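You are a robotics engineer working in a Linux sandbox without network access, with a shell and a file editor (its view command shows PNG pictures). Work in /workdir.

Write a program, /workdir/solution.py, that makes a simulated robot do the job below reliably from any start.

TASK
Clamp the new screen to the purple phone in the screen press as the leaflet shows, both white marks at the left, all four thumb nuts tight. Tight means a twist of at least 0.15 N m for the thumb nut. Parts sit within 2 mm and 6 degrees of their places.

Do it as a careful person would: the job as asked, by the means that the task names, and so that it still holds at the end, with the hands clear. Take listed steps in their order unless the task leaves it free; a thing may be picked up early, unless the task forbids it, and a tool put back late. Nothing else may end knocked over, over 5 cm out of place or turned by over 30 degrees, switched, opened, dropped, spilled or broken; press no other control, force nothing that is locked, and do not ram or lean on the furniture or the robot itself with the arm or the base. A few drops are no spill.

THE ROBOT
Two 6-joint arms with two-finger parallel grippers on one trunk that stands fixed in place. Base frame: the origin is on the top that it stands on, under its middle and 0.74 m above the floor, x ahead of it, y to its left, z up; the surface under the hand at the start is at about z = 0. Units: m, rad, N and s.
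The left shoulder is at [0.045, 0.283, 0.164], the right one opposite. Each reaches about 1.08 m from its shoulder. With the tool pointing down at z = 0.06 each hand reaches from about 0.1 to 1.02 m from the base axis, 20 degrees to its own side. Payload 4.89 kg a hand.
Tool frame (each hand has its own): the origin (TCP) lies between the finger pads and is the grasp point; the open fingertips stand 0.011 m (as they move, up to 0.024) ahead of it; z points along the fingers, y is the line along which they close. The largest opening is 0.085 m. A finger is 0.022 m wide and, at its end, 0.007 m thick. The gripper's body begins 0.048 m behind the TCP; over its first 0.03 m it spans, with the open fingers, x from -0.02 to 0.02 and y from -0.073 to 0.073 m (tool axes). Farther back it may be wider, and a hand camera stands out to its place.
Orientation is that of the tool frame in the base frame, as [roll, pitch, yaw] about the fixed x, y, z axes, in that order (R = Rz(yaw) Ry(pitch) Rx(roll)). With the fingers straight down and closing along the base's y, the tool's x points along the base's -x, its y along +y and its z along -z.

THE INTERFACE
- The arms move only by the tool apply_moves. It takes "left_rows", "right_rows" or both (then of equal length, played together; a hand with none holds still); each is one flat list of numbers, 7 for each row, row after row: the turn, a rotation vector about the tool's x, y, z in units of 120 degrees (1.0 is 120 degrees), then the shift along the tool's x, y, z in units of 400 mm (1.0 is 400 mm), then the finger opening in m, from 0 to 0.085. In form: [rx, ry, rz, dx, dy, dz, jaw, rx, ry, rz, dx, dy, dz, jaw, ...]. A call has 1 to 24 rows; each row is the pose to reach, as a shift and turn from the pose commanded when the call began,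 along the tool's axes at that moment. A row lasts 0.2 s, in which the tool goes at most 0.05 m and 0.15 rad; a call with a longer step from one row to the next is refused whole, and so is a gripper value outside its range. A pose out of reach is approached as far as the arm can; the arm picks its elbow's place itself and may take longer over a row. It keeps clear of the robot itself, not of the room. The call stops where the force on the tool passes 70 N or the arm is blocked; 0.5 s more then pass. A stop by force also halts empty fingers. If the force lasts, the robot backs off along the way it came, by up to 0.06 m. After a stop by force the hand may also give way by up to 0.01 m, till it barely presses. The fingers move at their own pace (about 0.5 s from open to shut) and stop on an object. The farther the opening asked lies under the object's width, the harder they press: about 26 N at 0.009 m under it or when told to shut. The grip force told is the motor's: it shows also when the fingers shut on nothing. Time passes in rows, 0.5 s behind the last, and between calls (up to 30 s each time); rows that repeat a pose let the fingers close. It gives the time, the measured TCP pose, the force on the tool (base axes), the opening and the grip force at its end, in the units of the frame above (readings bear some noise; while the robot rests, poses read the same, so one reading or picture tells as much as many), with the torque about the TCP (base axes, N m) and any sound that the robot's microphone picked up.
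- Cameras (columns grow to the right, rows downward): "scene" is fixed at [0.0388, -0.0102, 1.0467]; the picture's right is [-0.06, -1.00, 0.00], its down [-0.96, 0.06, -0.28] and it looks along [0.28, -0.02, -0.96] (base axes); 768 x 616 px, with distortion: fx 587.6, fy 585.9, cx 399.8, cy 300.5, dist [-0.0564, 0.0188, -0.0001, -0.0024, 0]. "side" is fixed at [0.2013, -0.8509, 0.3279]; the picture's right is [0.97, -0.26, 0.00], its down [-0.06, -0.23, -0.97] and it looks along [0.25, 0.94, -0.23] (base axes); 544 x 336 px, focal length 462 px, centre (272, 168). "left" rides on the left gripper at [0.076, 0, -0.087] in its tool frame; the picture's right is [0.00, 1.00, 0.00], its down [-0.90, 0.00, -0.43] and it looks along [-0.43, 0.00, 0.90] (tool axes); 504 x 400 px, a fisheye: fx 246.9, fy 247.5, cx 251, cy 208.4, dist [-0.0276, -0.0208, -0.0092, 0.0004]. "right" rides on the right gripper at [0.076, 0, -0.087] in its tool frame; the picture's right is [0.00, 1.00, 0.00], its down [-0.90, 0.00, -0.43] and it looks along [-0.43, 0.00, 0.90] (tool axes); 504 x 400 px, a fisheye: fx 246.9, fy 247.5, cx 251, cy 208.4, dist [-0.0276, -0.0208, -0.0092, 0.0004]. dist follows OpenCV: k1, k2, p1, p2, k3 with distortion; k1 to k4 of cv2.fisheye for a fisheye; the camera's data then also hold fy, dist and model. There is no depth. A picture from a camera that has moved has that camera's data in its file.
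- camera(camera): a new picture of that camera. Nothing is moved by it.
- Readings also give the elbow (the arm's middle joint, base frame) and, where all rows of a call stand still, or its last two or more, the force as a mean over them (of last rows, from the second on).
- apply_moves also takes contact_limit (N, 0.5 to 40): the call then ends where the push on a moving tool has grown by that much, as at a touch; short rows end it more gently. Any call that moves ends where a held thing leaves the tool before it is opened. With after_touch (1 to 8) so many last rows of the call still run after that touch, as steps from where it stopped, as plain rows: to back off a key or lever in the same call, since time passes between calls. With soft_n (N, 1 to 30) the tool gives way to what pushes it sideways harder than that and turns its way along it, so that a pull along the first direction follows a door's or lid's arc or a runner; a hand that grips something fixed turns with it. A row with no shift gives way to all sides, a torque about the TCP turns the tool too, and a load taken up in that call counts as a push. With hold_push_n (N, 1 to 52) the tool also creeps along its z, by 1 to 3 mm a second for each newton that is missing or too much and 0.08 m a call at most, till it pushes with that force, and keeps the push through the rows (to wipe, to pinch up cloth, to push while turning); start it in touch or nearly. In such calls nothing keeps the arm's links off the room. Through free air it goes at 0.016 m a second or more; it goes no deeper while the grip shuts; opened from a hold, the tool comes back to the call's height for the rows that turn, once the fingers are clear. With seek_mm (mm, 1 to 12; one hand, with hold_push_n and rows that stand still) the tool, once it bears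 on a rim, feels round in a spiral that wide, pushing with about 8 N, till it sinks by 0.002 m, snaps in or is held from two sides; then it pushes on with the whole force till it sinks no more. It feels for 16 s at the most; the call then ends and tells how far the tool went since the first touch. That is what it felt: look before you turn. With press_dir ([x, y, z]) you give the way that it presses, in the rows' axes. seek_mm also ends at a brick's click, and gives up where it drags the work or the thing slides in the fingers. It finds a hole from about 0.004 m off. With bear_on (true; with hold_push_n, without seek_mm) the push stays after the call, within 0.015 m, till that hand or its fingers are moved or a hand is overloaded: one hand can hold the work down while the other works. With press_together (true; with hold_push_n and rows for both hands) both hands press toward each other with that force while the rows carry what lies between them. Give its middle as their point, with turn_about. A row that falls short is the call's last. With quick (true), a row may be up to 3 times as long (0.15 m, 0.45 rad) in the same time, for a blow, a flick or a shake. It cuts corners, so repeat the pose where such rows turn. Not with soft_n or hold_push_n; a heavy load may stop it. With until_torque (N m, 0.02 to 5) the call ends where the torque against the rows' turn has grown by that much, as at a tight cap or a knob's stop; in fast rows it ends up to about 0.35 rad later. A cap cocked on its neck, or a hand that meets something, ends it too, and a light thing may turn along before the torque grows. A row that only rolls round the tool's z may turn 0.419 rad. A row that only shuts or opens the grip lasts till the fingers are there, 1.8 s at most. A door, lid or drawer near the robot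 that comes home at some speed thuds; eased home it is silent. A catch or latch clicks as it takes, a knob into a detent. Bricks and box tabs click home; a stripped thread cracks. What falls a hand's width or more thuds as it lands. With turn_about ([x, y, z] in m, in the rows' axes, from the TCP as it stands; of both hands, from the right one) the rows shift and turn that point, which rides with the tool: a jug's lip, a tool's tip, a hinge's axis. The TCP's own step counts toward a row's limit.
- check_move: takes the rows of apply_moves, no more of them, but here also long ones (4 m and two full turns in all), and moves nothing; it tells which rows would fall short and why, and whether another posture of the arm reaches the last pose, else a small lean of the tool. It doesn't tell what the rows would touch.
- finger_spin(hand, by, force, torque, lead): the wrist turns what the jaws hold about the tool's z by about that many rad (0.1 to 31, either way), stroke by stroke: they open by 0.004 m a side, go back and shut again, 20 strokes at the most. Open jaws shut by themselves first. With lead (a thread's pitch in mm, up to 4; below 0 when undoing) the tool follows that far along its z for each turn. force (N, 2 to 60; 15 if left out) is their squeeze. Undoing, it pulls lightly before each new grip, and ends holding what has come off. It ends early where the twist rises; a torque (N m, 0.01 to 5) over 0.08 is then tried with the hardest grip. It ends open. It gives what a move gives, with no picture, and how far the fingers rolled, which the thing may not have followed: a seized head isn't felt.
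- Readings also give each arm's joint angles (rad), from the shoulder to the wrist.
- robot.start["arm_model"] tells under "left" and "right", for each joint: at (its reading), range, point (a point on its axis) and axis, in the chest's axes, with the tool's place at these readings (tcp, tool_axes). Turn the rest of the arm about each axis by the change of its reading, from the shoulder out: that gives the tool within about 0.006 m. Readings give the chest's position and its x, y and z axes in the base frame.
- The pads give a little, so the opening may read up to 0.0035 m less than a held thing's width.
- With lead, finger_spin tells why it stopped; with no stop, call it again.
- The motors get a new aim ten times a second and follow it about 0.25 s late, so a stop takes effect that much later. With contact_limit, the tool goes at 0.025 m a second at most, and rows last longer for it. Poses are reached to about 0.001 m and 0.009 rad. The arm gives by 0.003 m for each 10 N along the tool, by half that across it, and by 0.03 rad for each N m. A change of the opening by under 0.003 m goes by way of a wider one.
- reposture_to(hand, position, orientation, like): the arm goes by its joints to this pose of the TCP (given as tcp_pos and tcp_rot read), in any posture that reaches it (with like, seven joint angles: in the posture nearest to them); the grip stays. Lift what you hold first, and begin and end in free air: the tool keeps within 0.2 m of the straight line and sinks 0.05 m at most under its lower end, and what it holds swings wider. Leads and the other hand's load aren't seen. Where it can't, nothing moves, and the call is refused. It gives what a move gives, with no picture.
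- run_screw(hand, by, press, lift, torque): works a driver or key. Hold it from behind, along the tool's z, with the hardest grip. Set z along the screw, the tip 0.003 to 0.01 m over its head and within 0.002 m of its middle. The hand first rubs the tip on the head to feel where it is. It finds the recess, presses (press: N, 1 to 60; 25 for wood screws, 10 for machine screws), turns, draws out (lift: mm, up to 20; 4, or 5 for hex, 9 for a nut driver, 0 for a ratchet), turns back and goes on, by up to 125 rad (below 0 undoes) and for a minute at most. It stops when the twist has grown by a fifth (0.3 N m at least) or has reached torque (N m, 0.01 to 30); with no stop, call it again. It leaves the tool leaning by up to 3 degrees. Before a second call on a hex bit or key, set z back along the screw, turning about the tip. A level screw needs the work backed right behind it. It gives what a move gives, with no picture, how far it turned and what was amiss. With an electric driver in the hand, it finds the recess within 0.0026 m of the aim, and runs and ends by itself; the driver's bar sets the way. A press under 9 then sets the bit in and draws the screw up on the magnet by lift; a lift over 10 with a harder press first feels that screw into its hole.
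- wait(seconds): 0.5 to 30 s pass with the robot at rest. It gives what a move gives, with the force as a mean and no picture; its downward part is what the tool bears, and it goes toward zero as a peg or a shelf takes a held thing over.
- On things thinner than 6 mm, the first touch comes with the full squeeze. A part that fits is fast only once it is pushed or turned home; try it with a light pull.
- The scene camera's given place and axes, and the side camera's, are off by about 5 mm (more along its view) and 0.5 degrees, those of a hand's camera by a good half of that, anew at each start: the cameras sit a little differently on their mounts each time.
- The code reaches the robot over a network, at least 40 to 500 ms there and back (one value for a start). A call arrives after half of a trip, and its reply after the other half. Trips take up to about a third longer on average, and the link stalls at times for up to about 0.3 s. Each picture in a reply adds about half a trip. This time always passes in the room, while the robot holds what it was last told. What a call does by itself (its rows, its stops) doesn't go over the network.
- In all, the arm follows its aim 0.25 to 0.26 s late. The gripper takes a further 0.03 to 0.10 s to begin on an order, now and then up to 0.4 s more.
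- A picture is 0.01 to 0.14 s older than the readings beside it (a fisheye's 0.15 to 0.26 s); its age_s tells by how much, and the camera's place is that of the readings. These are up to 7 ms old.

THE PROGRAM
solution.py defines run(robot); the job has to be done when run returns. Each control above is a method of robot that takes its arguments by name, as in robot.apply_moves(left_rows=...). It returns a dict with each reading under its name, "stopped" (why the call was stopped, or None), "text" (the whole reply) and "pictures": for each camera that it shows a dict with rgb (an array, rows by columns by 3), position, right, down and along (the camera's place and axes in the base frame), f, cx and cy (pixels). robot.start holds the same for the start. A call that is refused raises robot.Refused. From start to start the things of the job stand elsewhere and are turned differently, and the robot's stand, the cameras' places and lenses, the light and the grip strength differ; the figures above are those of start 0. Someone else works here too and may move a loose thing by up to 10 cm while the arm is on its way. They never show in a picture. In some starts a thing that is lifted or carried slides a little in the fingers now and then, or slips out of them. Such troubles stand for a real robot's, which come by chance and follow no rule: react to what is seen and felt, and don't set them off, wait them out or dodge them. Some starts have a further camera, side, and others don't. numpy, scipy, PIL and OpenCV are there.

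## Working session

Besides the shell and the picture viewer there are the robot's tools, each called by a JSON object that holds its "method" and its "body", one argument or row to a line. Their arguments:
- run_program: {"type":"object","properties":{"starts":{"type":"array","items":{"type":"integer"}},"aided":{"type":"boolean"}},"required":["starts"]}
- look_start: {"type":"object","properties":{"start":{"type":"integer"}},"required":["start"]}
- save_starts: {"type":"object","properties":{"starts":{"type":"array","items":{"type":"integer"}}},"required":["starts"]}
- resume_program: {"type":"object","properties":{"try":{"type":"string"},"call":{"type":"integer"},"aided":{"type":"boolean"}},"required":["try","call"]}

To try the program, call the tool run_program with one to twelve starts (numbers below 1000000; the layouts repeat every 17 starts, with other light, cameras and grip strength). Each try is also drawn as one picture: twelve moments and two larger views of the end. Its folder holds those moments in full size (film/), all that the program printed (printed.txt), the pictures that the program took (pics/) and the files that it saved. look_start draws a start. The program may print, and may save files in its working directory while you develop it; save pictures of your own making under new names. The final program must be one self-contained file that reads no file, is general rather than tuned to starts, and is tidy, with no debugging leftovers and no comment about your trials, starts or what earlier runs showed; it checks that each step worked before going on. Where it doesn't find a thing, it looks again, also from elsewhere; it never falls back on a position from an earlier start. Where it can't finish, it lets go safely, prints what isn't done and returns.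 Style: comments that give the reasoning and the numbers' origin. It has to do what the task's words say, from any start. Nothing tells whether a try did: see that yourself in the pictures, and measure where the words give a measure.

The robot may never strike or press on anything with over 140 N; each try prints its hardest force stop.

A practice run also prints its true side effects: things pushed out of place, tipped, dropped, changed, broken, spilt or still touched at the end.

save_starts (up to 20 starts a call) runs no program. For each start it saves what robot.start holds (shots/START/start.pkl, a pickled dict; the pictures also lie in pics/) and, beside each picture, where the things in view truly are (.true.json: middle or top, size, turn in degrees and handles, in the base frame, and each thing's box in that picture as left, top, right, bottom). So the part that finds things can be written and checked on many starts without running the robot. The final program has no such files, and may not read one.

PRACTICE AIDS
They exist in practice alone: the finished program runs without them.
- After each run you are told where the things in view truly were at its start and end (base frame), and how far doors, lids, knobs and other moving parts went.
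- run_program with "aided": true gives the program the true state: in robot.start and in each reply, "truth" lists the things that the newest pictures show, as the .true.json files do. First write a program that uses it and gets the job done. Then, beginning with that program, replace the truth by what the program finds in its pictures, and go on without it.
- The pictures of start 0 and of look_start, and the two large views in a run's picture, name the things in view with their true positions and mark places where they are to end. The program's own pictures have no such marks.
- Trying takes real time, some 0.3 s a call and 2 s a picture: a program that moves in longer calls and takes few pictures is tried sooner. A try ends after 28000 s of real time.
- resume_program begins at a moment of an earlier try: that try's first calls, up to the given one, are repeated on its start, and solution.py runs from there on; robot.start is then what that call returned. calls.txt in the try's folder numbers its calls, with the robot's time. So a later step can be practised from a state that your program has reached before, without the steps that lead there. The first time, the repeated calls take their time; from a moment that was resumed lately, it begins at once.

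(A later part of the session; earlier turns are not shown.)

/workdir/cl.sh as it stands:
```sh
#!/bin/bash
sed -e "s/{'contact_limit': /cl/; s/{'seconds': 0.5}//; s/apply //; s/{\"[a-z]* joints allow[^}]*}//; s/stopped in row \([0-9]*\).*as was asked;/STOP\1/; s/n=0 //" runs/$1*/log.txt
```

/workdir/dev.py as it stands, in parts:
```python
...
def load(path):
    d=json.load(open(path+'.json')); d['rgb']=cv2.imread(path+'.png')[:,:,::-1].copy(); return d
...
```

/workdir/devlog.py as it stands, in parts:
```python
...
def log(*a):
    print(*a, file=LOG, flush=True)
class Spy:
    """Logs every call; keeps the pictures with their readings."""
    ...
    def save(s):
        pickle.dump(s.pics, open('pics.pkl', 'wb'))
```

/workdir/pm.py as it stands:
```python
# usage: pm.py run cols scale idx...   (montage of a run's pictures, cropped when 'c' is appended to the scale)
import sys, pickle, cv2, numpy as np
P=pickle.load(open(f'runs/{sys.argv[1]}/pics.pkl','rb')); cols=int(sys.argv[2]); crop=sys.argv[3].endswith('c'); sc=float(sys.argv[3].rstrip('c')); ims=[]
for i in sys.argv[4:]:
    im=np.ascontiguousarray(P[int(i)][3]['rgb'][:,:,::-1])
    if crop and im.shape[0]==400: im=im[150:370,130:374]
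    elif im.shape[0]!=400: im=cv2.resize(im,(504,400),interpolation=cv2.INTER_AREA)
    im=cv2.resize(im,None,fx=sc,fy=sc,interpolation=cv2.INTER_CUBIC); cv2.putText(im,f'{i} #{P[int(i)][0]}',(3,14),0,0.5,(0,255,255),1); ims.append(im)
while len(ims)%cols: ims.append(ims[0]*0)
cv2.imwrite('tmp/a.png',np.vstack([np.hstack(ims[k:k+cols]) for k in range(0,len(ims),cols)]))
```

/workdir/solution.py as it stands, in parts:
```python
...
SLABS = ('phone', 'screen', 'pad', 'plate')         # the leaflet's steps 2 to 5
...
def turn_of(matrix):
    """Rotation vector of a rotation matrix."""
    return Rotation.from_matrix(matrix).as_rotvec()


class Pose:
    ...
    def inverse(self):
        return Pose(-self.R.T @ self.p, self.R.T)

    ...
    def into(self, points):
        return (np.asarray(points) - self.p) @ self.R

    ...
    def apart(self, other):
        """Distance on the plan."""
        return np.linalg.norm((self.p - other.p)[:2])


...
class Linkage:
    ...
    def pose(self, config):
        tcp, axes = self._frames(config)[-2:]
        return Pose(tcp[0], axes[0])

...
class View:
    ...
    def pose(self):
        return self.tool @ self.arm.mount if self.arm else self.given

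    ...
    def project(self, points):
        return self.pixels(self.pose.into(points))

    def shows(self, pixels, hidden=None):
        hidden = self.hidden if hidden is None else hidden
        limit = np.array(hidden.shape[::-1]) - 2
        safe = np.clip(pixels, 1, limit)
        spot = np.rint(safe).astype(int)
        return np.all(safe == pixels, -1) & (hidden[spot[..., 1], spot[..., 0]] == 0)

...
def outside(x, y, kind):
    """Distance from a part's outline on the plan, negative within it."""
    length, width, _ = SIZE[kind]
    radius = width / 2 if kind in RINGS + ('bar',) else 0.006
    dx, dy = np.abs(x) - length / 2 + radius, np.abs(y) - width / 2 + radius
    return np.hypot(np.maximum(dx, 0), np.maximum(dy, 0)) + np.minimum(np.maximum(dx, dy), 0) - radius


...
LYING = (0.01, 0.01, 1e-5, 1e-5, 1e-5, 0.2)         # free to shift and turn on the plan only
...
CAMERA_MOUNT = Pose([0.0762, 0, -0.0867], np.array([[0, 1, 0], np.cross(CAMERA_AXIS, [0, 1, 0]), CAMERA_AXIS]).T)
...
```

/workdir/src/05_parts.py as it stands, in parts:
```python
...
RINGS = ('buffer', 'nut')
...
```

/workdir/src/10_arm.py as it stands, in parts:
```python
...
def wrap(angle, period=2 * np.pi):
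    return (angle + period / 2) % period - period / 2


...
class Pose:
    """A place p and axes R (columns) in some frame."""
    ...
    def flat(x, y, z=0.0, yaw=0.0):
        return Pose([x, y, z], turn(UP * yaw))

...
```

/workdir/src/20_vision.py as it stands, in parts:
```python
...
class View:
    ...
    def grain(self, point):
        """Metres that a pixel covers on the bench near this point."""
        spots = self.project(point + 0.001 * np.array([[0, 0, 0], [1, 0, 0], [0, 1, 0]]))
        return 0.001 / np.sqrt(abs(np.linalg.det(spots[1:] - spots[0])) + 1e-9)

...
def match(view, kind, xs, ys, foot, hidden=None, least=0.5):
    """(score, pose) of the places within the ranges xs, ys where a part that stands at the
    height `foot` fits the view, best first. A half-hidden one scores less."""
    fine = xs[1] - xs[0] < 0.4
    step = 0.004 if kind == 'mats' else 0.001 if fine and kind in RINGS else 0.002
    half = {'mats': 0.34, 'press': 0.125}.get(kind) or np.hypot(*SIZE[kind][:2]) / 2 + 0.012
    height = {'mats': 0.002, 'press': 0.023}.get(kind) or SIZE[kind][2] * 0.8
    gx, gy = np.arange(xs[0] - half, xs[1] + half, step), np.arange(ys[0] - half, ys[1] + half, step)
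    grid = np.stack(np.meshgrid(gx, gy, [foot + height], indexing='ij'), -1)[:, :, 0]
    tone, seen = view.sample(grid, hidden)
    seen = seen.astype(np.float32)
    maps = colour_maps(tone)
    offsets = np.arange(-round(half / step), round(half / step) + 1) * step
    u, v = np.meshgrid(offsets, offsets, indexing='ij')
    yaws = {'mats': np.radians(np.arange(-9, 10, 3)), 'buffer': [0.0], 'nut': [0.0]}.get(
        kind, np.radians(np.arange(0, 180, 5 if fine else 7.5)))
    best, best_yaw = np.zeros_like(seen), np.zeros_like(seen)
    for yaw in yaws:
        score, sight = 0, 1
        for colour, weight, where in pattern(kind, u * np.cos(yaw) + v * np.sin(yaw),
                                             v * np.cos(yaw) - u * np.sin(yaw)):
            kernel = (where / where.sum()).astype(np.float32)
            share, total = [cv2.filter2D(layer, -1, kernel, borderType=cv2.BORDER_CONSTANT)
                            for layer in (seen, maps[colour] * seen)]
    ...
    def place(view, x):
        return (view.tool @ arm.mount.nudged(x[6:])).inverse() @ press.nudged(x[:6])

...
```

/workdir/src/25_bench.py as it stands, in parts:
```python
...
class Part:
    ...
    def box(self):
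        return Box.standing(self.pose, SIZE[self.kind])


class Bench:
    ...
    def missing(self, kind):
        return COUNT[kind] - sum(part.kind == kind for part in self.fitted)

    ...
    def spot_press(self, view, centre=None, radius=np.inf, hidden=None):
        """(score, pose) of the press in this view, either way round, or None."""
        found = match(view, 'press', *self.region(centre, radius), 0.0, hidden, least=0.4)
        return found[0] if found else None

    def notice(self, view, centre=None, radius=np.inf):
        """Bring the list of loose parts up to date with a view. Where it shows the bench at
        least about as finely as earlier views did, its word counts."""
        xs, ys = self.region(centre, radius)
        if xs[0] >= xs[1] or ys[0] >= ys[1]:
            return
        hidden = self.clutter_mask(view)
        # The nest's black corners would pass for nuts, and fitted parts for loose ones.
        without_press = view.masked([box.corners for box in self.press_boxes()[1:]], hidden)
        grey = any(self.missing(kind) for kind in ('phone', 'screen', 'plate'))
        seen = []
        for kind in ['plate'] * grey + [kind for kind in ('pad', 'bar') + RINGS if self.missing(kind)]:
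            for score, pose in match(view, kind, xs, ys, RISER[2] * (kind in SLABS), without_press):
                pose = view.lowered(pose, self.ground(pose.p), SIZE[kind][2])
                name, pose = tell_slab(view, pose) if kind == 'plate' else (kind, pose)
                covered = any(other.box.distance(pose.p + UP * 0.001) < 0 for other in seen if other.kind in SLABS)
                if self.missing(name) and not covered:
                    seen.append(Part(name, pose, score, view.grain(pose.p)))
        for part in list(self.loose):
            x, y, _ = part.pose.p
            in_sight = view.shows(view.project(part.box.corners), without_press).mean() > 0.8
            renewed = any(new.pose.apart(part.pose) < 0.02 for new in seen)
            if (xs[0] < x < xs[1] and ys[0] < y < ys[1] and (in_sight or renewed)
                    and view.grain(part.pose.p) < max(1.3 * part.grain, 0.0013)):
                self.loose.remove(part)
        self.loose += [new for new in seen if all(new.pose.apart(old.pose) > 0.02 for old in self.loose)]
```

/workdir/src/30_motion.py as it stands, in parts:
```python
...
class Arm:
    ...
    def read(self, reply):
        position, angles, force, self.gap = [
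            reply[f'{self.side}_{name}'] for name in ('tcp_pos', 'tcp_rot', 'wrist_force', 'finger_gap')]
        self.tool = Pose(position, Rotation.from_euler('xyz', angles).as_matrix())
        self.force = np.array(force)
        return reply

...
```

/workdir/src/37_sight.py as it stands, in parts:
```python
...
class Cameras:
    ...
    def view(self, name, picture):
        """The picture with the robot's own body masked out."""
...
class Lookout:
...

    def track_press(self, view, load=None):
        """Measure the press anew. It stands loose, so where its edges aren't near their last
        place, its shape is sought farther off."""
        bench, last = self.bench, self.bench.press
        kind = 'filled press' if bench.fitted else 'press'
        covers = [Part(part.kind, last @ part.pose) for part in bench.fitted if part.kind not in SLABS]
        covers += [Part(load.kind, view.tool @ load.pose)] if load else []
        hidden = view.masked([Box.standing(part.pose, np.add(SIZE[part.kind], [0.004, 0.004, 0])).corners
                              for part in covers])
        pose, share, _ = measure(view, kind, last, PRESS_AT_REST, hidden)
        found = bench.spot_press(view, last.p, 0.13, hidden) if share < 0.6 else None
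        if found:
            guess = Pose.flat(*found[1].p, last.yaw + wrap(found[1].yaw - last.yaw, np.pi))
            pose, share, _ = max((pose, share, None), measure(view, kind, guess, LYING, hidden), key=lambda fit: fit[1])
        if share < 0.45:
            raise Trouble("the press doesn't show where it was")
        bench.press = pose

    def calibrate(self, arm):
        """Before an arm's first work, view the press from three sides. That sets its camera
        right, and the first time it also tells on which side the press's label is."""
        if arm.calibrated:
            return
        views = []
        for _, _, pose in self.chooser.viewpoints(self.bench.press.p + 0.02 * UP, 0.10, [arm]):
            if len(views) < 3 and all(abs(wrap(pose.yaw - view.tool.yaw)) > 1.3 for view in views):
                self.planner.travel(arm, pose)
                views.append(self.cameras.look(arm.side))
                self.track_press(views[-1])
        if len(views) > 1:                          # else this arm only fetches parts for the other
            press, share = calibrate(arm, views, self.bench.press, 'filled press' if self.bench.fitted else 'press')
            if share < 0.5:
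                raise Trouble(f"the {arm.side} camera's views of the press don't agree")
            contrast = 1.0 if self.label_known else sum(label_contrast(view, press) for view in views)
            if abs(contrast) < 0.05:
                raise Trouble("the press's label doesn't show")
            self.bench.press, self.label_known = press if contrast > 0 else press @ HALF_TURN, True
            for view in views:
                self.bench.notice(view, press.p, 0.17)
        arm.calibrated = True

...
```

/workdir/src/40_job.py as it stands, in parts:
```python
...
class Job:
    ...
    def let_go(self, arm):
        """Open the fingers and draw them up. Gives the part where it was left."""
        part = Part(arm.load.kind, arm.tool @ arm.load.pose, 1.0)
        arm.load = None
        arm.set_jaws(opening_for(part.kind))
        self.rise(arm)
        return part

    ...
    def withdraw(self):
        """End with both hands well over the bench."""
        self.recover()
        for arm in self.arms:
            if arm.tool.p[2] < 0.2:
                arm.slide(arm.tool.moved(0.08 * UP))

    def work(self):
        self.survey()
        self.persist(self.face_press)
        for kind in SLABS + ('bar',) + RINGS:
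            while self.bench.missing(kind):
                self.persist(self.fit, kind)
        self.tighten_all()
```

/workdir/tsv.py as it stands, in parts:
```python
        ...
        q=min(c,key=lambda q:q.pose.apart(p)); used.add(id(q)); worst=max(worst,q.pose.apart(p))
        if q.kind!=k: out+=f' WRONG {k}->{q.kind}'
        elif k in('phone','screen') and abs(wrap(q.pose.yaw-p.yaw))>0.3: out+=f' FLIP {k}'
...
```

```bash
cd /workdir; python3 - <<'E'
p='src/20_vision.py'; s=open(p).read()
s=s.replace("step = 0.004 if kind == 'mats' else 0.001 if fine and kind in RINGS else 0.002","step = (0.001 if fine else 0.002) if kind in RINGS else 0.003 if fine or kind == 'bar' else 0.004")
s=s.replace("np.radians(np.arange(0, 180, 5 if fine else 7.5))","np.radians(np.arange(0, 180, 6 if fine else 7.5))")
open(p,'w').write(s)
p='tsv.py'; s=open(p).read()
s=s.replace("        if q.kind!=k:","        if q.score<0.72: out+=f' low {k}{q.score:.2f}'\n        if q.kind!=k:")
open(p,'w').write(s)
E
export OMP_NUM_THREADS=1 OPENCV_FOR_THREADS_NUM=1; (timeout 560 python3 tsv.py $(seq 0 25) > tmp/o1.txt 2>&1 & timeout 560 python3 tsv.py $(seq 26 50) > tmp/o2.txt 2>&1; wait); cat tmp/o1.txt tmp/o2.txt | sed 's/FALSE/F/g; s/  */ /g' | cut -c1-260
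```

```text
0 fr[7. 1.] press 6mm 0d | F screen[-18. -10.]0.56 F plate[53. 22.]0.53 F screen[ 47. -13.]0.65 F nut[ 62. 280.]0.52 worst 7 24.8s
1 fr[-2. -3.] press 5mm 5d | low screen0.59 low plate0.60 F screen[ 13. -14.]0.54 F screen[87. 39.]0.51 worst 14 24.4s
2 fr[-2. -2.] press 1mm 2d | low screen0.70 F screen[-10. 22.]0.50 F screen[59. 51.]0.52 worst 8 25.0s
3 fr[-0. -2.] press 2mm 0d | FLIP screen F screen[-6. 54.]0.53 F plate[57. 54.]0.51 F screen[63. 9.]0.55 F screen[-1. 9.]0.52 worst 8 23.7s
4 fr[-2. 0.] press 5mm 3d | low plate0.70 F nut[31. 47.]0.54 F plate[ 98. -39.]0.50 worst 5 24.3s
5 fr[ 5. -2.] press 5mm 2d | low plate0.65 F screen[-42. 34.]0.53 F screen[23. 23.]0.54 F screen[ 15. -27.]0.63 worst 6 23.5s
6 fr[-1. -4.] press 6mm -1d | low pad0.70 low plate0.64 F screen[14. 65.]0.53 F nut[-140. -368.]0.52 F screen[82. 21.]0.52 F screen[23. 21.]0.51 worst 8 25.6s
7 fr[3. 0.] press 14mm -2d | low plate0.70 F plate[11. 90.]0.53 F screen[70. 18.]0.52 F screen[7. 2.]0.52 F plate[ 34. 246.]0.63 F plate[-19. 56.]0.55 F nut[ 68. 162.]0.57 worst 10 23.5s
8 fr[-1. 1.] press 4mm 1d | low phone0.57 low plate0.70 F plate[61. 22.]0.52 F nut[-256. -40.]0.57 F plate[ 55. -17.]0.54 F screen[ 7. 47.]0.53 worst 8 24.6s
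9 fr[-4. -1.] press 9mm -3d | low phone0.62 low pad0.70 low plate0.62 low bar0.68 F screen[-59. 54.]0.50 F plate[27. 27.]0.52 F buffer[-51. 175.]0.51 worst 8 24.4s
10 fr[ 1. -2.] press 7mm 0d | F screen[-10. -22.]0.54 F screen[ 54. -22.]0.53 F nut[-22. 175.]0.61 worst 6 24.1s
11 needs robot 'R' object has no attribute 'apply_moves'
12 fr[-6. 0.] press 8mm 2d | low phone0.70 low bar0.61 F screen[34. 0.]0.54 F nut[-342. -88.]0.52 F nut[-55. 169.]0.50 worst 8 25.7s
13 fr[-1. -0.] press 4mm -1d | F plate[ 2. 10.]0.55 F nut[ 71. 280.]0.51 F screen[ 67. -47.]0.54 worst 8 26.3s
14 fr[ 3. -0.] press 8mm -0d | low screen0.63 F screen[-54. -0.]0.52 F screen[ 11. -16.]0.63 worst 10 23.5s
15 fr[-2. -3.] press 1mm 2d | F screen[67. 7.]0.53 worst 8 25.1s
16 fr[-5. -0.] press 8mm -1d | low pad0.65 low plate0.69 F nut[398. 410.]0.51 F screen[51. 1.]0.54 F screen[-9. 1.]0.51 F nut[-26. 167.]0.53 worst 8 25.1s
17 fr[ 0. 10.] press 1mm 0d | low phone0.67 low screen0.69 F nut[-260. -70.]0.55 F nut[152. 534.]0.55 F nut[ 1. 75.]0.52 F nut[ 72. 275.]0.57 F screen[ 50. -31.]0.58 F screen[-13. -23.]0.52 worst 12 25.0s
18 fr[ 0. -2.] press 3mm -3d | low screen0.63 F screen[83. 35.]0.51 F nut[ 87. -52.]0.56 F screen[ 78. -15.]0.50 F nut[ 61. 167.]0.67 worst 5 25.0s
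19 fr[-4. 3.] press 3mm 2d | low screen0.71 low pad0.51 F nut[-350. 90.]0.58 F nut[-302. -226.]0.52 F screen[63. 47.]0.52 F screen[ 15. -27.]0.54 worst 7 25.3s
20 fr[ 6. -2.] press 1mm 0d | low screen0.71 low pad0.70 low plate0.71 F screen[-6. 54.]0.53 F screen[-5. 9.]0.55 F screen[59. 9.]0.54 worst 6 26.0s
21 fr[1. 1.] press 4mm 3d | low phone0.63 low screen0.58 WRONG screen->plate low bar0.63 F plate[57. 48.]0.51 F plate[ 62. -36.]0.51 F screen[ 42. 218.]0.51 F screen[66. 28.]0.51 F nut[137. 32.]0.54 worst 9 24.2s
22 fr[-6. -4.] press 9mm -5d | F screen[-46. 34.]0.56 F screen[18. 22.]0.52 F nut[-276. 22.]0.51 F plate[ 19. -17.]0.55 worst 10 24.2s
26 fr[-6. -1.] press 2mm 4d | low phone0.66 F plate[-46. 10.]0.53 F plate[19. 67.]0.52 F screen[27. 17.]0.54 worst 9 24.7s
27 fr[-4. -1.] press 4mm 0d | F screen[63. 27.]0.51 F screen[ 58. -23.]0.53 F screen[ -5. -27.]0.52 F nut[-29. 176.]0.56 worst 7 25.5s
28 fr[2. 7.] press 4mm 0d | F nut[-274. 70.]0.54 F plate[59. 27.]0.53 F nut[390. 432.]0.56 worst 7 24.9s
29 fr[-4. -2.] press 4mm 2d | F screen[-34. 14.]0.51 F nut[-234. 178.]0.51 F nut[-218. -120.]0.50 F screen[43. 59.]0.52 worst 6 24.7s
30 fr[-1. -1.] press 3mm -1d | low screen0.60 F plate[ 2. 10.]0.53 F screen[ 67. -43.]0.57 F screen[ 7. -35.]0.53 F nut[-22. 185.]0.56 worst 4 23.6s
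31 fr[2. 2.] press 6mm -0d | low phone0.52 low plate0.72 F screen[ 11. -19.]0.55 F screen[-49. -3.]0.52 worst 7 24.9s
32 fr[ 1. -1.] press 4mm 2d | low screen0.67 low plate0.70 F nut[-284. -8.]0.56 F screen[ 63. -47.]0.51 F screen[ -1. -43.]0.50 worst 6 26.4s
33 fr[ 1. -4.] press 10mm -1d | F screen[-18. 10.]0.53 F screen[46. 10.]0.53 F plate[51. 49.]0.53 worst 9 25.8s
34 fr[-2. 4.] press 3mm 0d | low phone0.58 F screen[-14. -14.]0.55 F nut[370. 278.]0.57 F screen[-1. 35.]0.52 F plate[ 54. -27.]0.55 F nut[-27. 202.]0.54 worst 7 24.4s
35 fr[-0. -2.] press 10mm -3d | MISS phone[-46. 234.] low bar0.65 F buffer[-55. 173.]0.59 F nut[-46. 157.]0.53 F nut[71. 80.]0.56 worst 11 24.3s
36 fr[ 3. -1.] press 8mm 2d | low screen0.55 F screen[54. 42.]0.50 F bar[-232. -151.]0.52 F screen[ 10. -27.]0.52 F screen[70. -7.]0.51 worst 7 24.8s
37 fr[0. 1.] press 2mm 0d | low plate0.72 F screen[-6. 10.]0.53 F screen[62. 56.]0.54 F buffer[-51. 180.]0.55 F screen[63. 5.]0.62 worst 5 24.6s
38 fr[-2. 1.] press 2mm 3d | F screen[102. -30.]0.52 F plate[74. 42.]0.52 F nut[ 22. 282.]0.53 worst 8 26.6s
39 fr[-5. -4.] press 7mm 2d | low plate0.61 F screen[-55. -10.]0.51 F screen[27. 23.]0.54 F screen[ 19. -20.]0.58 worst 9 25.4s
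40 fr[-3. -2.] press 0mm -1d | F screen[14. 22.]0.51 F screen[87. 75.]0.56 F screen[23. 75.]0.51 worst 9 25.7s
41 fr[-0. 2.] press 5mm -2d | low screen0.56 F screen[66. 9.]0.53 F screen[ 6. -7.]0.53 F nut[-31. 169.]0.56 worst 7 25.1s
42 fr[-2. -3.] press 8mm 1d | low phone0.59 low pad0.72 F screen[-14. -6.]0.55 F screen[ 7. 43.]0.54 F screen[70. 27.]0.53 F screen[ 54. -27.]0.54 F nut[-23. 175.]0.60 worst 9 24.2s
43 fr[2. 1.] press 7mm -3d | low screen0.70 MISS buffer[-78. 346.] F screen[-46. 10.]0.52 F nut[-58. 95.]0.60 F screen[23. 13.]0.52 worst 6 24.9s
44 needs robot 'R' object has no attribute 'apply_moves'
45 fr[-2. -3.] press 7mm 0d | F screen[-10. -22.]0.54 F screen[63. 27.]0.54 F screen[ 63. -27.]0.51 F nut[-24. 171.]0.58 worst 8 24.6s
46 fr[-2. -2.] press 8mm 2d | low phone0.59 low bar0.69 F screen[-29. 4.]0.50 F nut[-57. 168.]0.57 F nut[-350. -80.]0.56 F screen[43. 9.]0.51 worst 8 24.6s
47 fr[1. 1.] press 2mm -1d | low phone0.69 low pad0.56 MISS buffer[ 29. 379.] F screen[ 1. 10.]0.52 F screen[ 67. -47.]0.55 F screen[ 7. -43.]0.50 worst 8 23.1s
48 fr[-5. 3.] press 5mm -0d | low plate0.71 F screen[-42. 50.]0.55 F buffer[-41. 178.]0.51 F screen[ 11. -15.]0.53 worst 8 25.1s
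```

```bash
cd /workdir; python3 - <<'E'
p='src/25_bench.py'; s=open(p).read()
old=s[s.index("                covered = any("):]
new='''                # Bare metal between the nest's corners looks a little like a grey slab.
                doubtful = kind == 'plate' and score < 0.72 and pose.apart(self.press) < 0.07
                if self.missing(name) and not doubtful:
                    seen.append(Part(name, pose, score, view.grain(pose.p)))
        for part in list(self.loose):
            x, y, _ = part.pose.p
            in_sight = view.shows(view.project(part.box.corners), without_press).mean() > 0.8
            renewed = any(new.pose.apart(part.pose) < 0.02 for new in seen)
            if (xs[0] < x < xs[1] and ys[0] < y < ys[1] and (in_sight or renewed)
                    and view.grain(part.pose.p) < max(1.3 * part.grain, 0.0013)):
                self.loose.remove(part)
        self.loose += [new for new in seen if all(new.pose.apart(old.pose) > 0.02 for old in self.loose)]
        # What is printed on a slab looks a little like a small part.
        slabs = [part for part in self.loose if part.kind in SLABS]
        self.loose = [part for part in self.loose if part.kind in SLABS or part.score > 0.75 or all(
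            outside(*slab.pose.into(part.pose.p)[:2], slab.kind) > 0.003 for slab in slabs)]
'''
s=s.replace(old,new); open(p,'w').write(s)
E
cat > src/50_run.py <<'E'


def run(robot):
    job = Job(robot)
    try:
        job.work()
    except Trouble as trouble:
        print(f'Not done: {trouble}')
    job.withdraw()
E
cat > devrun.py <<'E'


import builtins, traceback
NAMES = {'screen press': 'press', 'screenless phone': 'phone', 'new screen': 'screen', 'silicone pad': 'pad', 'pressure plate': 'plate', 'clamp bar': 'bar', 'rubber buffer': 'buffer', 'thumb nut': 'nut'}
SPY = None
def print(*a):
    log('PRINT', *a); builtins.print(*a)
def fmt(p): return f'{np.round(p.p * 1000, 1).tolist()} {np.degrees(p.yaw):.1f} tilt {np.degrees(np.arccos(min(1, p.R[2, 2]))):.1f}'
def true(kind, p):
    c = [t for t in (SPY.truth or []) if NAMES.get(t['name']) == kind]
    if not c: return ''
    t = min(c, key=lambda t: np.hypot(*(t['centre'][:2] - p.p[:2])))
    return f"| true {np.round((np.r_[t['centre'][:2], t['foot_top_z'][0]] - p.p) * 1000, 1).tolist()} yaw {t['yaw']} tilt {t['tilt']}"
_measure = measure
def measure(view, kind, guess, spread=LYING, hidden=None, reaches=(8, 5, 3, 2, 2)):
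    r = _measure(view, kind, guess, spread, hidden, reaches); d = guess.inverse() @ r[0]
    log(f'  measure {kind} {spread[0]} d={np.round(d.p * 1000, 1).tolist()} {np.round(turn_of(d.R) * 1000).tolist()} share {r[1]:.2f} at {fmt(r[0])}', true(kind.split()[-1], r[0]))
    return r
_label = label_contrast
def label_contrast(view, press):
    r = _label(view, press); log(f'  label {r:.3f}'); return r
def traced(cls, name, show=lambda s, a, r: '', before=False):
    f = getattr(cls, name)
    def g(s, *a, **k):
        if before: log(f'== {name}', show(s, a, None))
        t = time.process_time(); r = f(s, *a, **k)
        if not before: log(f'  {name} ({time.process_time() - t:.1f}s)', show(s, a, r))
        return r
    setattr(cls, name, g)
traced(Job, 'fit', lambda s, a, r: a[0], True); traced(Job, 'recover', before=True); traced(Job, 'set_down', before=True); traced(Job, 'turn_press', lambda s, a, r: a[1], True); traced(Job, 'tighten', before=True)
traced(Job, 'lower', lambda s, a, r: f'{r * 1000:.1f} miss {np.round(a[1].into((a[0].tool @ a[0].load.pose).p) * 1000, 1).tolist()}')
traced(Bench, 'notice', lambda s, a, r: ' '.join(f'{p.kind}{np.round(p.pose.p[:2] * 1000).astype(int).tolist()}{p.score:.2f}' for p in s.loose if len(a) < 2 or a[1] is None or np.hypot(*(p.pose.p - a[1])[:2]) < 0.15))
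traced(Chooser, 'picking', lambda s, a, r: f'{a[0].kind} {r[0]:.2f} {r[1] and r[1].side} lean {r[2] and np.arccos(min(1, -r[2].R[2, 2])):.2f} direct {r[3]}' if r[1] else 'none')
_cal = calibrate
def calibrate(arm, views, press, kind):
    r = _cal(arm, views, press, kind); d = CAMERA_MOUNT.inverse() @ arm.mount
    log(f'  CALIB {arm.side} {len(views)} share {r[1]:.2f} {fmt(r[0])} mount {np.round(d.p * 1000, 1)} {np.round(turn_of(d.R) * 1000, 1)}', true('press', r[0])); MOUNTS[arm.side] = (arm.mount.p, arm.mount.R); return r
MOUNTS = {}
if FAST:
    Job.run_down = lambda s, arm: s.let_go(arm)
    Job.tighten_all = lambda s: None
_run = run
def run(robot):
    global SPY
    SPY = Spy(robot); t0 = time.time()
    try:
        _run(SPY)
    except Exception:
        log(traceback.format_exc()); raise
    finally:
        log('END real', time.time() - t0, 'cpu', time.process_time())
        SPY.save(); pickle.dump(MOUNTS, open('mounts.pkl', 'wb'))
E
cat > build.sh <<'E'
#!/bin/bash
# build.sh final | dev | fast [extra.py]
cd /workdir
if [ "$1" = final ]; then cat src/*.py > solution.py
else (cat src/*.py devlog.py; [ "$1" = fast ] && echo "FAST = True" || echo "FAST = False"; cat devrun.py $2) > solution.py; fi
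python3 -m pyflakes solution.py 2>/dev/null | head; python3 -c "import ast;ast.parse(open('solution.py').read())"; wc -l solution.py
E
chmod +x build.sh; ./build.sh dev
```

```text
1780 solution.py
```

{"method": "run_program", "body": {
  "starts": [0],
  "aided": true
}}

```text
start 0: the program crashed; ended at 0 s after 0 calls; force stops 0; side effects: none; picture: runs/012_start0/film.png
truly, at the start (base frame, m): screen press middle [0.357, 0.058, 0.032], turned -98.0 degrees; screenless phone middle [0.288, 0.285, 0.016], turned -90.0 degrees; new screen middle [0.382, 0.285, 0.013], turned -90.0 degrees; silicone pad middle [0.288, -0.181, 0.014], turned -93.0 degrees; pressure plate middle [0.377, -0.175, 0.016], turned -92.0 degrees; clamp bar middle [0.166, 0.083, 0.005], turned 18.0 degrees; clamp bar middle [0.212, -0.143, 0.005], turned -1.0 degrees; rubber buffer middle [0.147, 0.26, 0.005], turned -9.0 degrees; rubber buffer middle [0.496, 0.398, 0.005], turned -124.0 degrees; rubber buffer middle [0.547, 0.281, 0.005], turned 107.0 degrees; rubber buffer middle [0.675, 0.285, 0.005], turned 6.0 degrees; thumb nut middle [0.473, -0.056, 0.007], turned -49.0 degrees; thumb nut middle [0.425, -0.07, 0.007], turned 1.0 degrees; thumb nut middle [0.485, -0.182, 0.007], turned 83.0 degrees; thumb nut middle [0.437, -0.314, 0.007], turned 161.0 degrees; lid middle [0.672, -0.32, 0.116], turned -94.0 degrees
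truly, at the end (base frame, m): screen press middle [0.357, 0.058, 0.032], turned -98.0 degrees; screenless phone middle [0.288, 0.285, 0.016], turned -90.0 degrees; new screen middle [0.382, 0.285, 0.013], turned -90.0 degrees; silicone pad middle [0.288, -0.181, 0.014], turned -93.0 degrees; pressure plate middle [0.377, -0.175, 0.016], turned -92.0 degrees; clamp bar middle [0.166, 0.083, 0.005], turned 18.0 degrees; clamp bar middle [0.212, -0.143, 0.005], turned -1.0 degrees; rubber buffer middle [0.147, 0.26, 0.005], turned -9.0 degrees; rubber buffer middle [0.496, 0.398, 0.005], turned -124.0 degrees; rubber buffer middle [0.547, 0.281, 0.005], turned 107.0 degrees; rubber buffer middle [0.675, 0.285, 0.005], turned 6.0 degrees; thumb nut middle [0.473, -0.056, 0.007], turned -49.0 degrees; thumb nut middle [0.425, -0.07, 0.007], turned 1.0 degrees; thumb nut middle [0.485, -0.182, 0.007], turned 83.0 degrees; thumb nut middle [0.437, -0.314, 0.007], turned 161.0 degrees; lid middle [0.672, -0.32, 0.116], turned -94.0 degrees
Traceback (most recent call last):
  File "solution.py", line 1775, in run
    _run(SPY)
    ~~~~^^^^^
  File "solution.py", line 1686, in run
    job.work()
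    ~~~~~~~~^^
  File "solution.py", line 1675, in work
    self.survey()
    ~~~~~~~~~~~^^
  File "solution.py", line 1405, in survey
    self.bench.notice(view)
    ~~~~~~~~~~~~~~~~~^^^^^^
  File "solution.py", line 1755, in g
    if not before: log(f'  {name} ({time.process_time() - t:.1f}s)', show(s, a, r))
                   ~~~^^^^^^^^^^^^^^^^^^^^^^^^^^^^^^^^^^^^^^^^^^^^^^^^^^^^^^^^^^^^^
  File "solution.py", line 1697, in log
    print(*a, file=LOG, flush=True)
    ~~~~~^^^^^^^^^^^^^^^^^^^^^^^^^^
TypeError: print() got an unexpected keyword argument 'file'

During handling of the above exception, another exception occurred:

Traceback (most recent call last):
  File "solution.py", line 1777, in run
    log(traceback.format_exc()); raise
    ~~~^^^^^^^^^^^^^^^^^^^^^^^^
  File "solution.py", line 1697, in log
    print(*a, file=LOG, flush=True)
    ~~~~~^^^^^^^^^^^^^^^^^^^^^^^^^^
TypeError: print() got an unexpected keyword argument 'file'

During handling of the above exception, another exception occurred:

Traceback (most recent call last):
  File "solution.py", line 1779, in run
    log('END real', time.time() - t0, 'cpu', time.process_time())
    ~~~^^^^^^^^^^^^^^^^^^^^^^^^^^^^^^^^^^^^^^^^^^^^^^^^^^^^^^^^^^
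  File "solution.py", line 1697, in log
    print(*a, file=LOG, flush=True)
    ~~~~~^^^^^^^^^^^^^^^^^^^^^^^^^^
TypeError: print() got an unexpected keyword argument 'file'
```

```bash
cd /workdir; sed -i 's/    print(\*a, file=LOG, flush=True)/    LOG.write(" ".join(map(str, a)) + "\\n"); LOG.flush()/' devlog.py; grep -n "LOG" devlog.py; ./build.sh dev
```

```text
6:LOG = open('log.txt', 'w')
8:    LOG.write(" ".join(map(str, a)) + "\n"); LOG.flush()
1780 solution.py
```

{"method": "run_program", "body": {
  "starts": [0],
  "aided": true
}}

```text
start 0: the program ran to its end; ended at 48 s after 19 calls; force stops 0; side effects: none; picture: runs/013_start0/film.png
truly, at the start (base frame, m): screen press middle [0.357, 0.058, 0.032], turned -98.0 degrees; screenless phone middle [0.288, 0.285, 0.016], turned -90.0 degrees; new screen middle [0.382, 0.285, 0.013], turned -90.0 degrees; silicone pad middle [0.288, -0.181, 0.014], turned -93.0 degrees; pressure plate middle [0.377, -0.175, 0.016], turned -92.0 degrees; clamp bar middle [0.166, 0.083, 0.005], turned 18.0 degrees; clamp bar middle [0.212, -0.143, 0.005], turned -1.0 degrees; rubber buffer middle [0.147, 0.26, 0.005], turned -9.0 degrees; rubber buffer middle [0.496, 0.398, 0.005], turned -124.0 degrees; rubber buffer middle [0.547, 0.281, 0.005], turned 107.0 degrees; rubber buffer middle [0.675, 0.285, 0.005], turned 6.0 degrees; thumb nut middle [0.473, -0.056, 0.007], turned -49.0 degrees; thumb nut middle [0.425, -0.07, 0.007], turned 1.0 degrees; thumb nut middle [0.485, -0.182, 0.007], turned 83.0 degrees; thumb nut middle [0.437, -0.314, 0.007], turned 161.0 degrees; lid middle [0.672, -0.32, 0.116], turned -94.0 degrees
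truly, at the end (base frame, m): screen press middle [0.357, 0.058, 0.032], turned -98.0 degrees; screenless phone middle [0.288, 0.285, 0.016], turned -90.0 degrees; new screen middle [0.382, 0.285, 0.013], turned -90.0 degrees; silicone pad middle [0.288, -0.181, 0.014], turned -93.0 degrees; pressure plate middle [0.377, -0.175, 0.016], turned -92.0 degrees; clamp bar middle [0.166, 0.083, 0.005], turned 18.0 degrees; clamp bar middle [0.212, -0.143, 0.005], turned -1.0 degrees; rubber buffer middle [0.147, 0.26, 0.005], turned -9.0 degrees; rubber buffer middle [0.496, 0.398, 0.005], turned -124.0 degrees; rubber buffer middle [0.547, 0.281, 0.005], turned 107.0 degrees; rubber buffer middle [0.675, 0.285, 0.005], turned 6.0 degrees; thumb nut middle [0.473, -0.056, 0.007], turned -49.0 degrees; thumb nut middle [0.425, -0.07, 0.007], turned 1.0 degrees; thumb nut middle [0.485, -0.182, 0.007], turned 83.0 degrees; thumb nut middle [0.437, -0.314, 0.007], turned 161.0 degrees; lid middle [0.672, -0.32, 0.116], turned -94.0 degrees
Trouble: the press doesn't show where it was
Trouble: the press doesn't show where it was
Trouble: the press doesn't show where it was
Trouble: the press doesn't show where it was
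Trouble: the press doesn't show where it was
Trouble: the press doesn't show where it was
Not done: 6 tries failed
```

```bash
cd /workdir; ./cl.sh 013 | cut -c1-260 | head -16; python3 pm.py 013_start0 1 1.5 0
```

```text
  notice (4.9s) phone[292, 285]0.92 screen[384, 281]0.84 plate[384, -175]0.80 pad[292, -179]0.83 bar[218, -142]0.99 bar[170, 83]0.96 buffer[151, 258]1.00 buffer[549, 282]1.00 buffer[499, 398]1.00 buffer[677, 286]0.99 nut[431, -69]0.99 nut[443, -311]0.99 nut[47
  notice (4.9s) phone[292, 285]0.92 screen[384, 281]0.84 plate[384, -175]0.80 pad[292, -179]0.83 bar[218, -142]0.99 bar[170, 83]0.96 buffer[151, 258]1.00 nut[443, -311]0.99 nut[489, -179]0.92 buffer[495, 392]1.00 buffer[545, 278]1.00 buffer[671, 280]1.00 nut[4
  notice (4.4s) phone[292, 285]0.92 screen[384, 281]0.84 pad[292, -179]0.83 bar[218, -142]0.99 bar[170, 83]0.96 buffer[151, 258]1.00 buffer[495, 392]1.00 buffer[545, 278]1.00 buffer[671, 280]1.00 plate[376, -171]0.76 nut[473, -55]0.99 nut[483, -179]0.99 nut[42
#1 t=26.7 l n=10  p=[363.1, 57.2, 118.6] r=[3.14, -0.002, 2.358] F=[-0.5, 0.0, 0.0] T=[0.02, -0.01, 0.01] gap=0.0853 0.2  
#2 t=27.8 wait l  p=[363.3, 57.4, 118.5] r=[3.141, -0.003, 2.36] F=[0.6, 0.5, -0.7] T=[0.01, 0.02, -0.01] gap=0.0853 0.0  
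#3 camera left pic 0
  measure press 0.0015 d=[0.3, 1.1, -0.0] [0.0, 0.0, -6.0] share 0.31 at [362.1, 56.5, -0.0] 82.1 tilt 0.0 | true [-5.1, 1.5, 0.0] yaw -98.0 tilt 0
  measure press 0.01 d=[-1.3, -0.5, -0.0] [-0.0, -0.0, -35.0] share 0.36 at [354.5, 57.7, -0.0] 82.0 tilt 0.0 | true [2.5, 0.3, 0.0] yaw -98.0 tilt 0
PRINT Trouble: the press doesn't show where it was
== recover 
#4 t=30.2 l n=1  p=[361.9, 55.2, 120.2] r=[3.141, -0.003, 2.36] F=[-0.2, -0.7, 0.6] T=[-0.02, 0.0, 0.0] gap=0.0853 0.0  
#5 t=31.2 wait l  p=[362.0, 55.1, 120.2] r=[3.141, -0.003, 2.36] F=[0.1, -1.2, 0.3] T=[0.01, 0.02, -0.01] gap=0.0853 0.1  
#6 camera left pic 1
  measure press 0.0015 d=[-0.1, 1.1, -0.0] [-0.0, 0.0, -6.0] share 0.29 at [362.0, 56.1, -0.0] 82.1 tilt 0.0 | true [-5.0, 1.9, 0.0] yaw -98.0 tilt 0
  measure press 0.01 d=[-1.8, -0.4, -0.0] [-0.0, -0.0, -35.0] share 0.39 at [354.4, 57.2, -0.0] 82.0 tilt 0.0 | true [2.6, 0.8, 0.0] yaw -98.0 tilt 0
PRINT Trouble: the press doesn't show where it was
```

View /workdir/tmp/a.png

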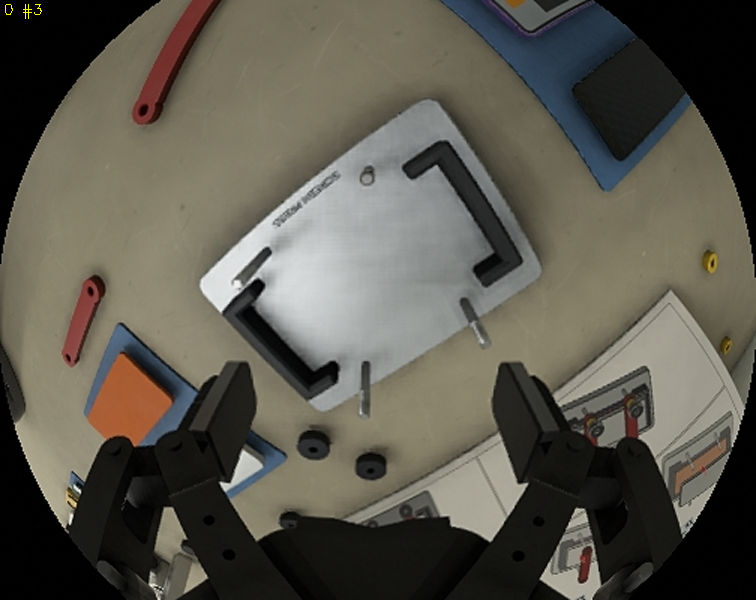

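```bash
cd /workdir; python3 - <<'E'
p='src/37_sight.py'; s=open(p).read()
s=s.replace('''        found = bench.spot_press(view, last.p, 0.13, hidden) if share < 0.6 else None
        if found:
            guess = Pose.flat(*found[1].p, last.yaw + wrap(found[1].yaw - last.yaw, np.pi))
            pose, share, _ = max((pose, share, None), measure(view, kind, guess, LYING, hidden), key=lambda fit: fit[1])
''','''        guess = self.press_near(view, hidden) if share < 0.6 else None
        if guess:
            pose, share, _ = max((pose, share, None), measure(view, kind, guess, LYING, hidden), key=lambda fit: fit[1])
''')
s=s.replace('''    def track_press(self''','''    def press_near(self, view, hidden=None):
        """The press's rough pose, if its shape shows within 0.13 m of its last place."""
        last = self.bench.press
        found = self.bench.spot_press(view, last.p, 0.13, hidden)
        return found and Pose.flat(*found[1].p, last.yaw + wrap(found[1].yaw - last.yaw, np.pi))

    def track_press(self''')
s=s.replace('''                self.track_press(views[-1])
''','''                self.bench.press = self.press_near(views[-1]) or self.bench.press
''')
open(p,'w').write(s)
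E
./build.sh dev
```

```text
1785 solution.py
```

{"method": "run_program", "body": {
  "starts": [0],
  "aided": true
}}

```text
start 0: the program crashed; ended at 150 s after 98 calls; force stops 0; side effects: pr screen is still touched; picture: runs/014_start0/film.png
truly, at the start (base frame, m): screen press middle [0.357, 0.058, 0.032], turned -98.0 degrees; screenless phone middle [0.288, 0.285, 0.016], turned -90.0 degrees; new screen middle [0.382, 0.285, 0.013], turned -90.0 degrees; silicone pad middle [0.288, -0.181, 0.014], turned -93.0 degrees; pressure plate middle [0.377, -0.175, 0.016], turned -92.0 degrees; clamp bar middle [0.166, 0.083, 0.005], turned 18.0 degrees; clamp bar middle [0.212, -0.143, 0.005], turned -1.0 degrees; rubber buffer middle [0.147, 0.26, 0.005], turned -9.0 degrees; rubber buffer middle [0.496, 0.398, 0.005], turned -124.0 degrees; rubber buffer middle [0.547, 0.281, 0.005], turned 107.0 degrees; rubber buffer middle [0.675, 0.285, 0.005], turned 6.0 degrees; thumb nut middle [0.473, -0.056, 0.007], turned -49.0 degrees; thumb nut middle [0.425, -0.07, 0.007], turned 1.0 degrees; thumb nut middle [0.485, -0.182, 0.007], turned 83.0 degrees; thumb nut middle [0.437, -0.314, 0.007], turned 161.0 degrees; lid middle [0.672, -0.32, 0.116], turned -94.0 degrees
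truly, at the end (base frame, m): screen press middle [0.357, 0.058, 0.032], turned -98.0 degrees; screenless phone middle [0.357, 0.058, 0.018], turned -98.0 degrees; new screen middle [0.356, 0.059, 0.098], turned -98.0 degrees; silicone pad middle [0.288, -0.181, 0.014], turned -93.0 degrees; pressure plate middle [0.377, -0.175, 0.016], turned -92.0 degrees; clamp bar middle [0.166, 0.083, 0.005], turned 18.0 degrees; clamp bar middle [0.212, -0.143, 0.005], turned -1.0 degrees; rubber buffer middle [0.147, 0.26, 0.005], turned -9.0 degrees; rubber buffer middle [0.496, 0.398, 0.005], turned -124.0 degrees; rubber buffer middle [0.547, 0.281, 0.005], turned 107.0 degrees; rubber buffer middle [0.675, 0.285, 0.005], turned 6.0 degrees; thumb nut middle [0.473, -0.056, 0.007], turned -49.0 degrees; thumb nut middle [0.425, -0.07, 0.007], turned 1.0 degrees; thumb nut middle [0.485, -0.182, 0.007], turned 83.0 degrees; thumb nut middle [0.437, -0.314, 0.007], turned 161.0 degrees; lid middle [0.672, -0.32, 0.116], turned -94.0 degrees
Trouble: the screen doesn't go into its place
Trouble: no clear way for the left arm
Trouble: no clear way for the left arm
Trouble: no clear way for the left arm
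Trouble: no clear way for the left arm
Trouble: no clear way for the left arm
Not done: 6 tries failed
Traceback (most recent call last):
  File "solution.py", line 1780, in run
    _run(SPY)
    ~~~~^^^^^
  File "solution.py", line 1694, in run
    job.withdraw()
    ~~~~~~~~~~~~^^
  File "solution.py", line 1674, in withdraw
    self.recover()
    ~~~~~~~~~~~~^^
  File "solution.py", line 1759, in g
    t = time.process_time(); r = f(s, *a, **k)
                                 ~^^^^^^^^^^^^
  File "solution.py", line 1442, in recover
    self.set_down(arm)
    ~~~~~~~~~~~~~^^^^^
  File "solution.py", line 1759, in g
    t = time.process_time(); r = f(s, *a, **k)
                                 ~^^^^^^^^^^^^
  File "solution.py", line 1587, in set_down
    self.carry(arm, spot)
    ~~~~~~~~~~^^^^^^^^^^^
  File "solution.py", line 1562, in carry
    self.planner.travel(arm, way[-1], way)
    ~~~~~~~~~~~~~~~~~~~^^^^^^^^^^^^^^^^^^^
  File "solution.py", line 1076, in travel
    raise Trouble(f'no clear way for the {arm.side} arm')
<run_path>.Trouble: no clear way for the left arm
```

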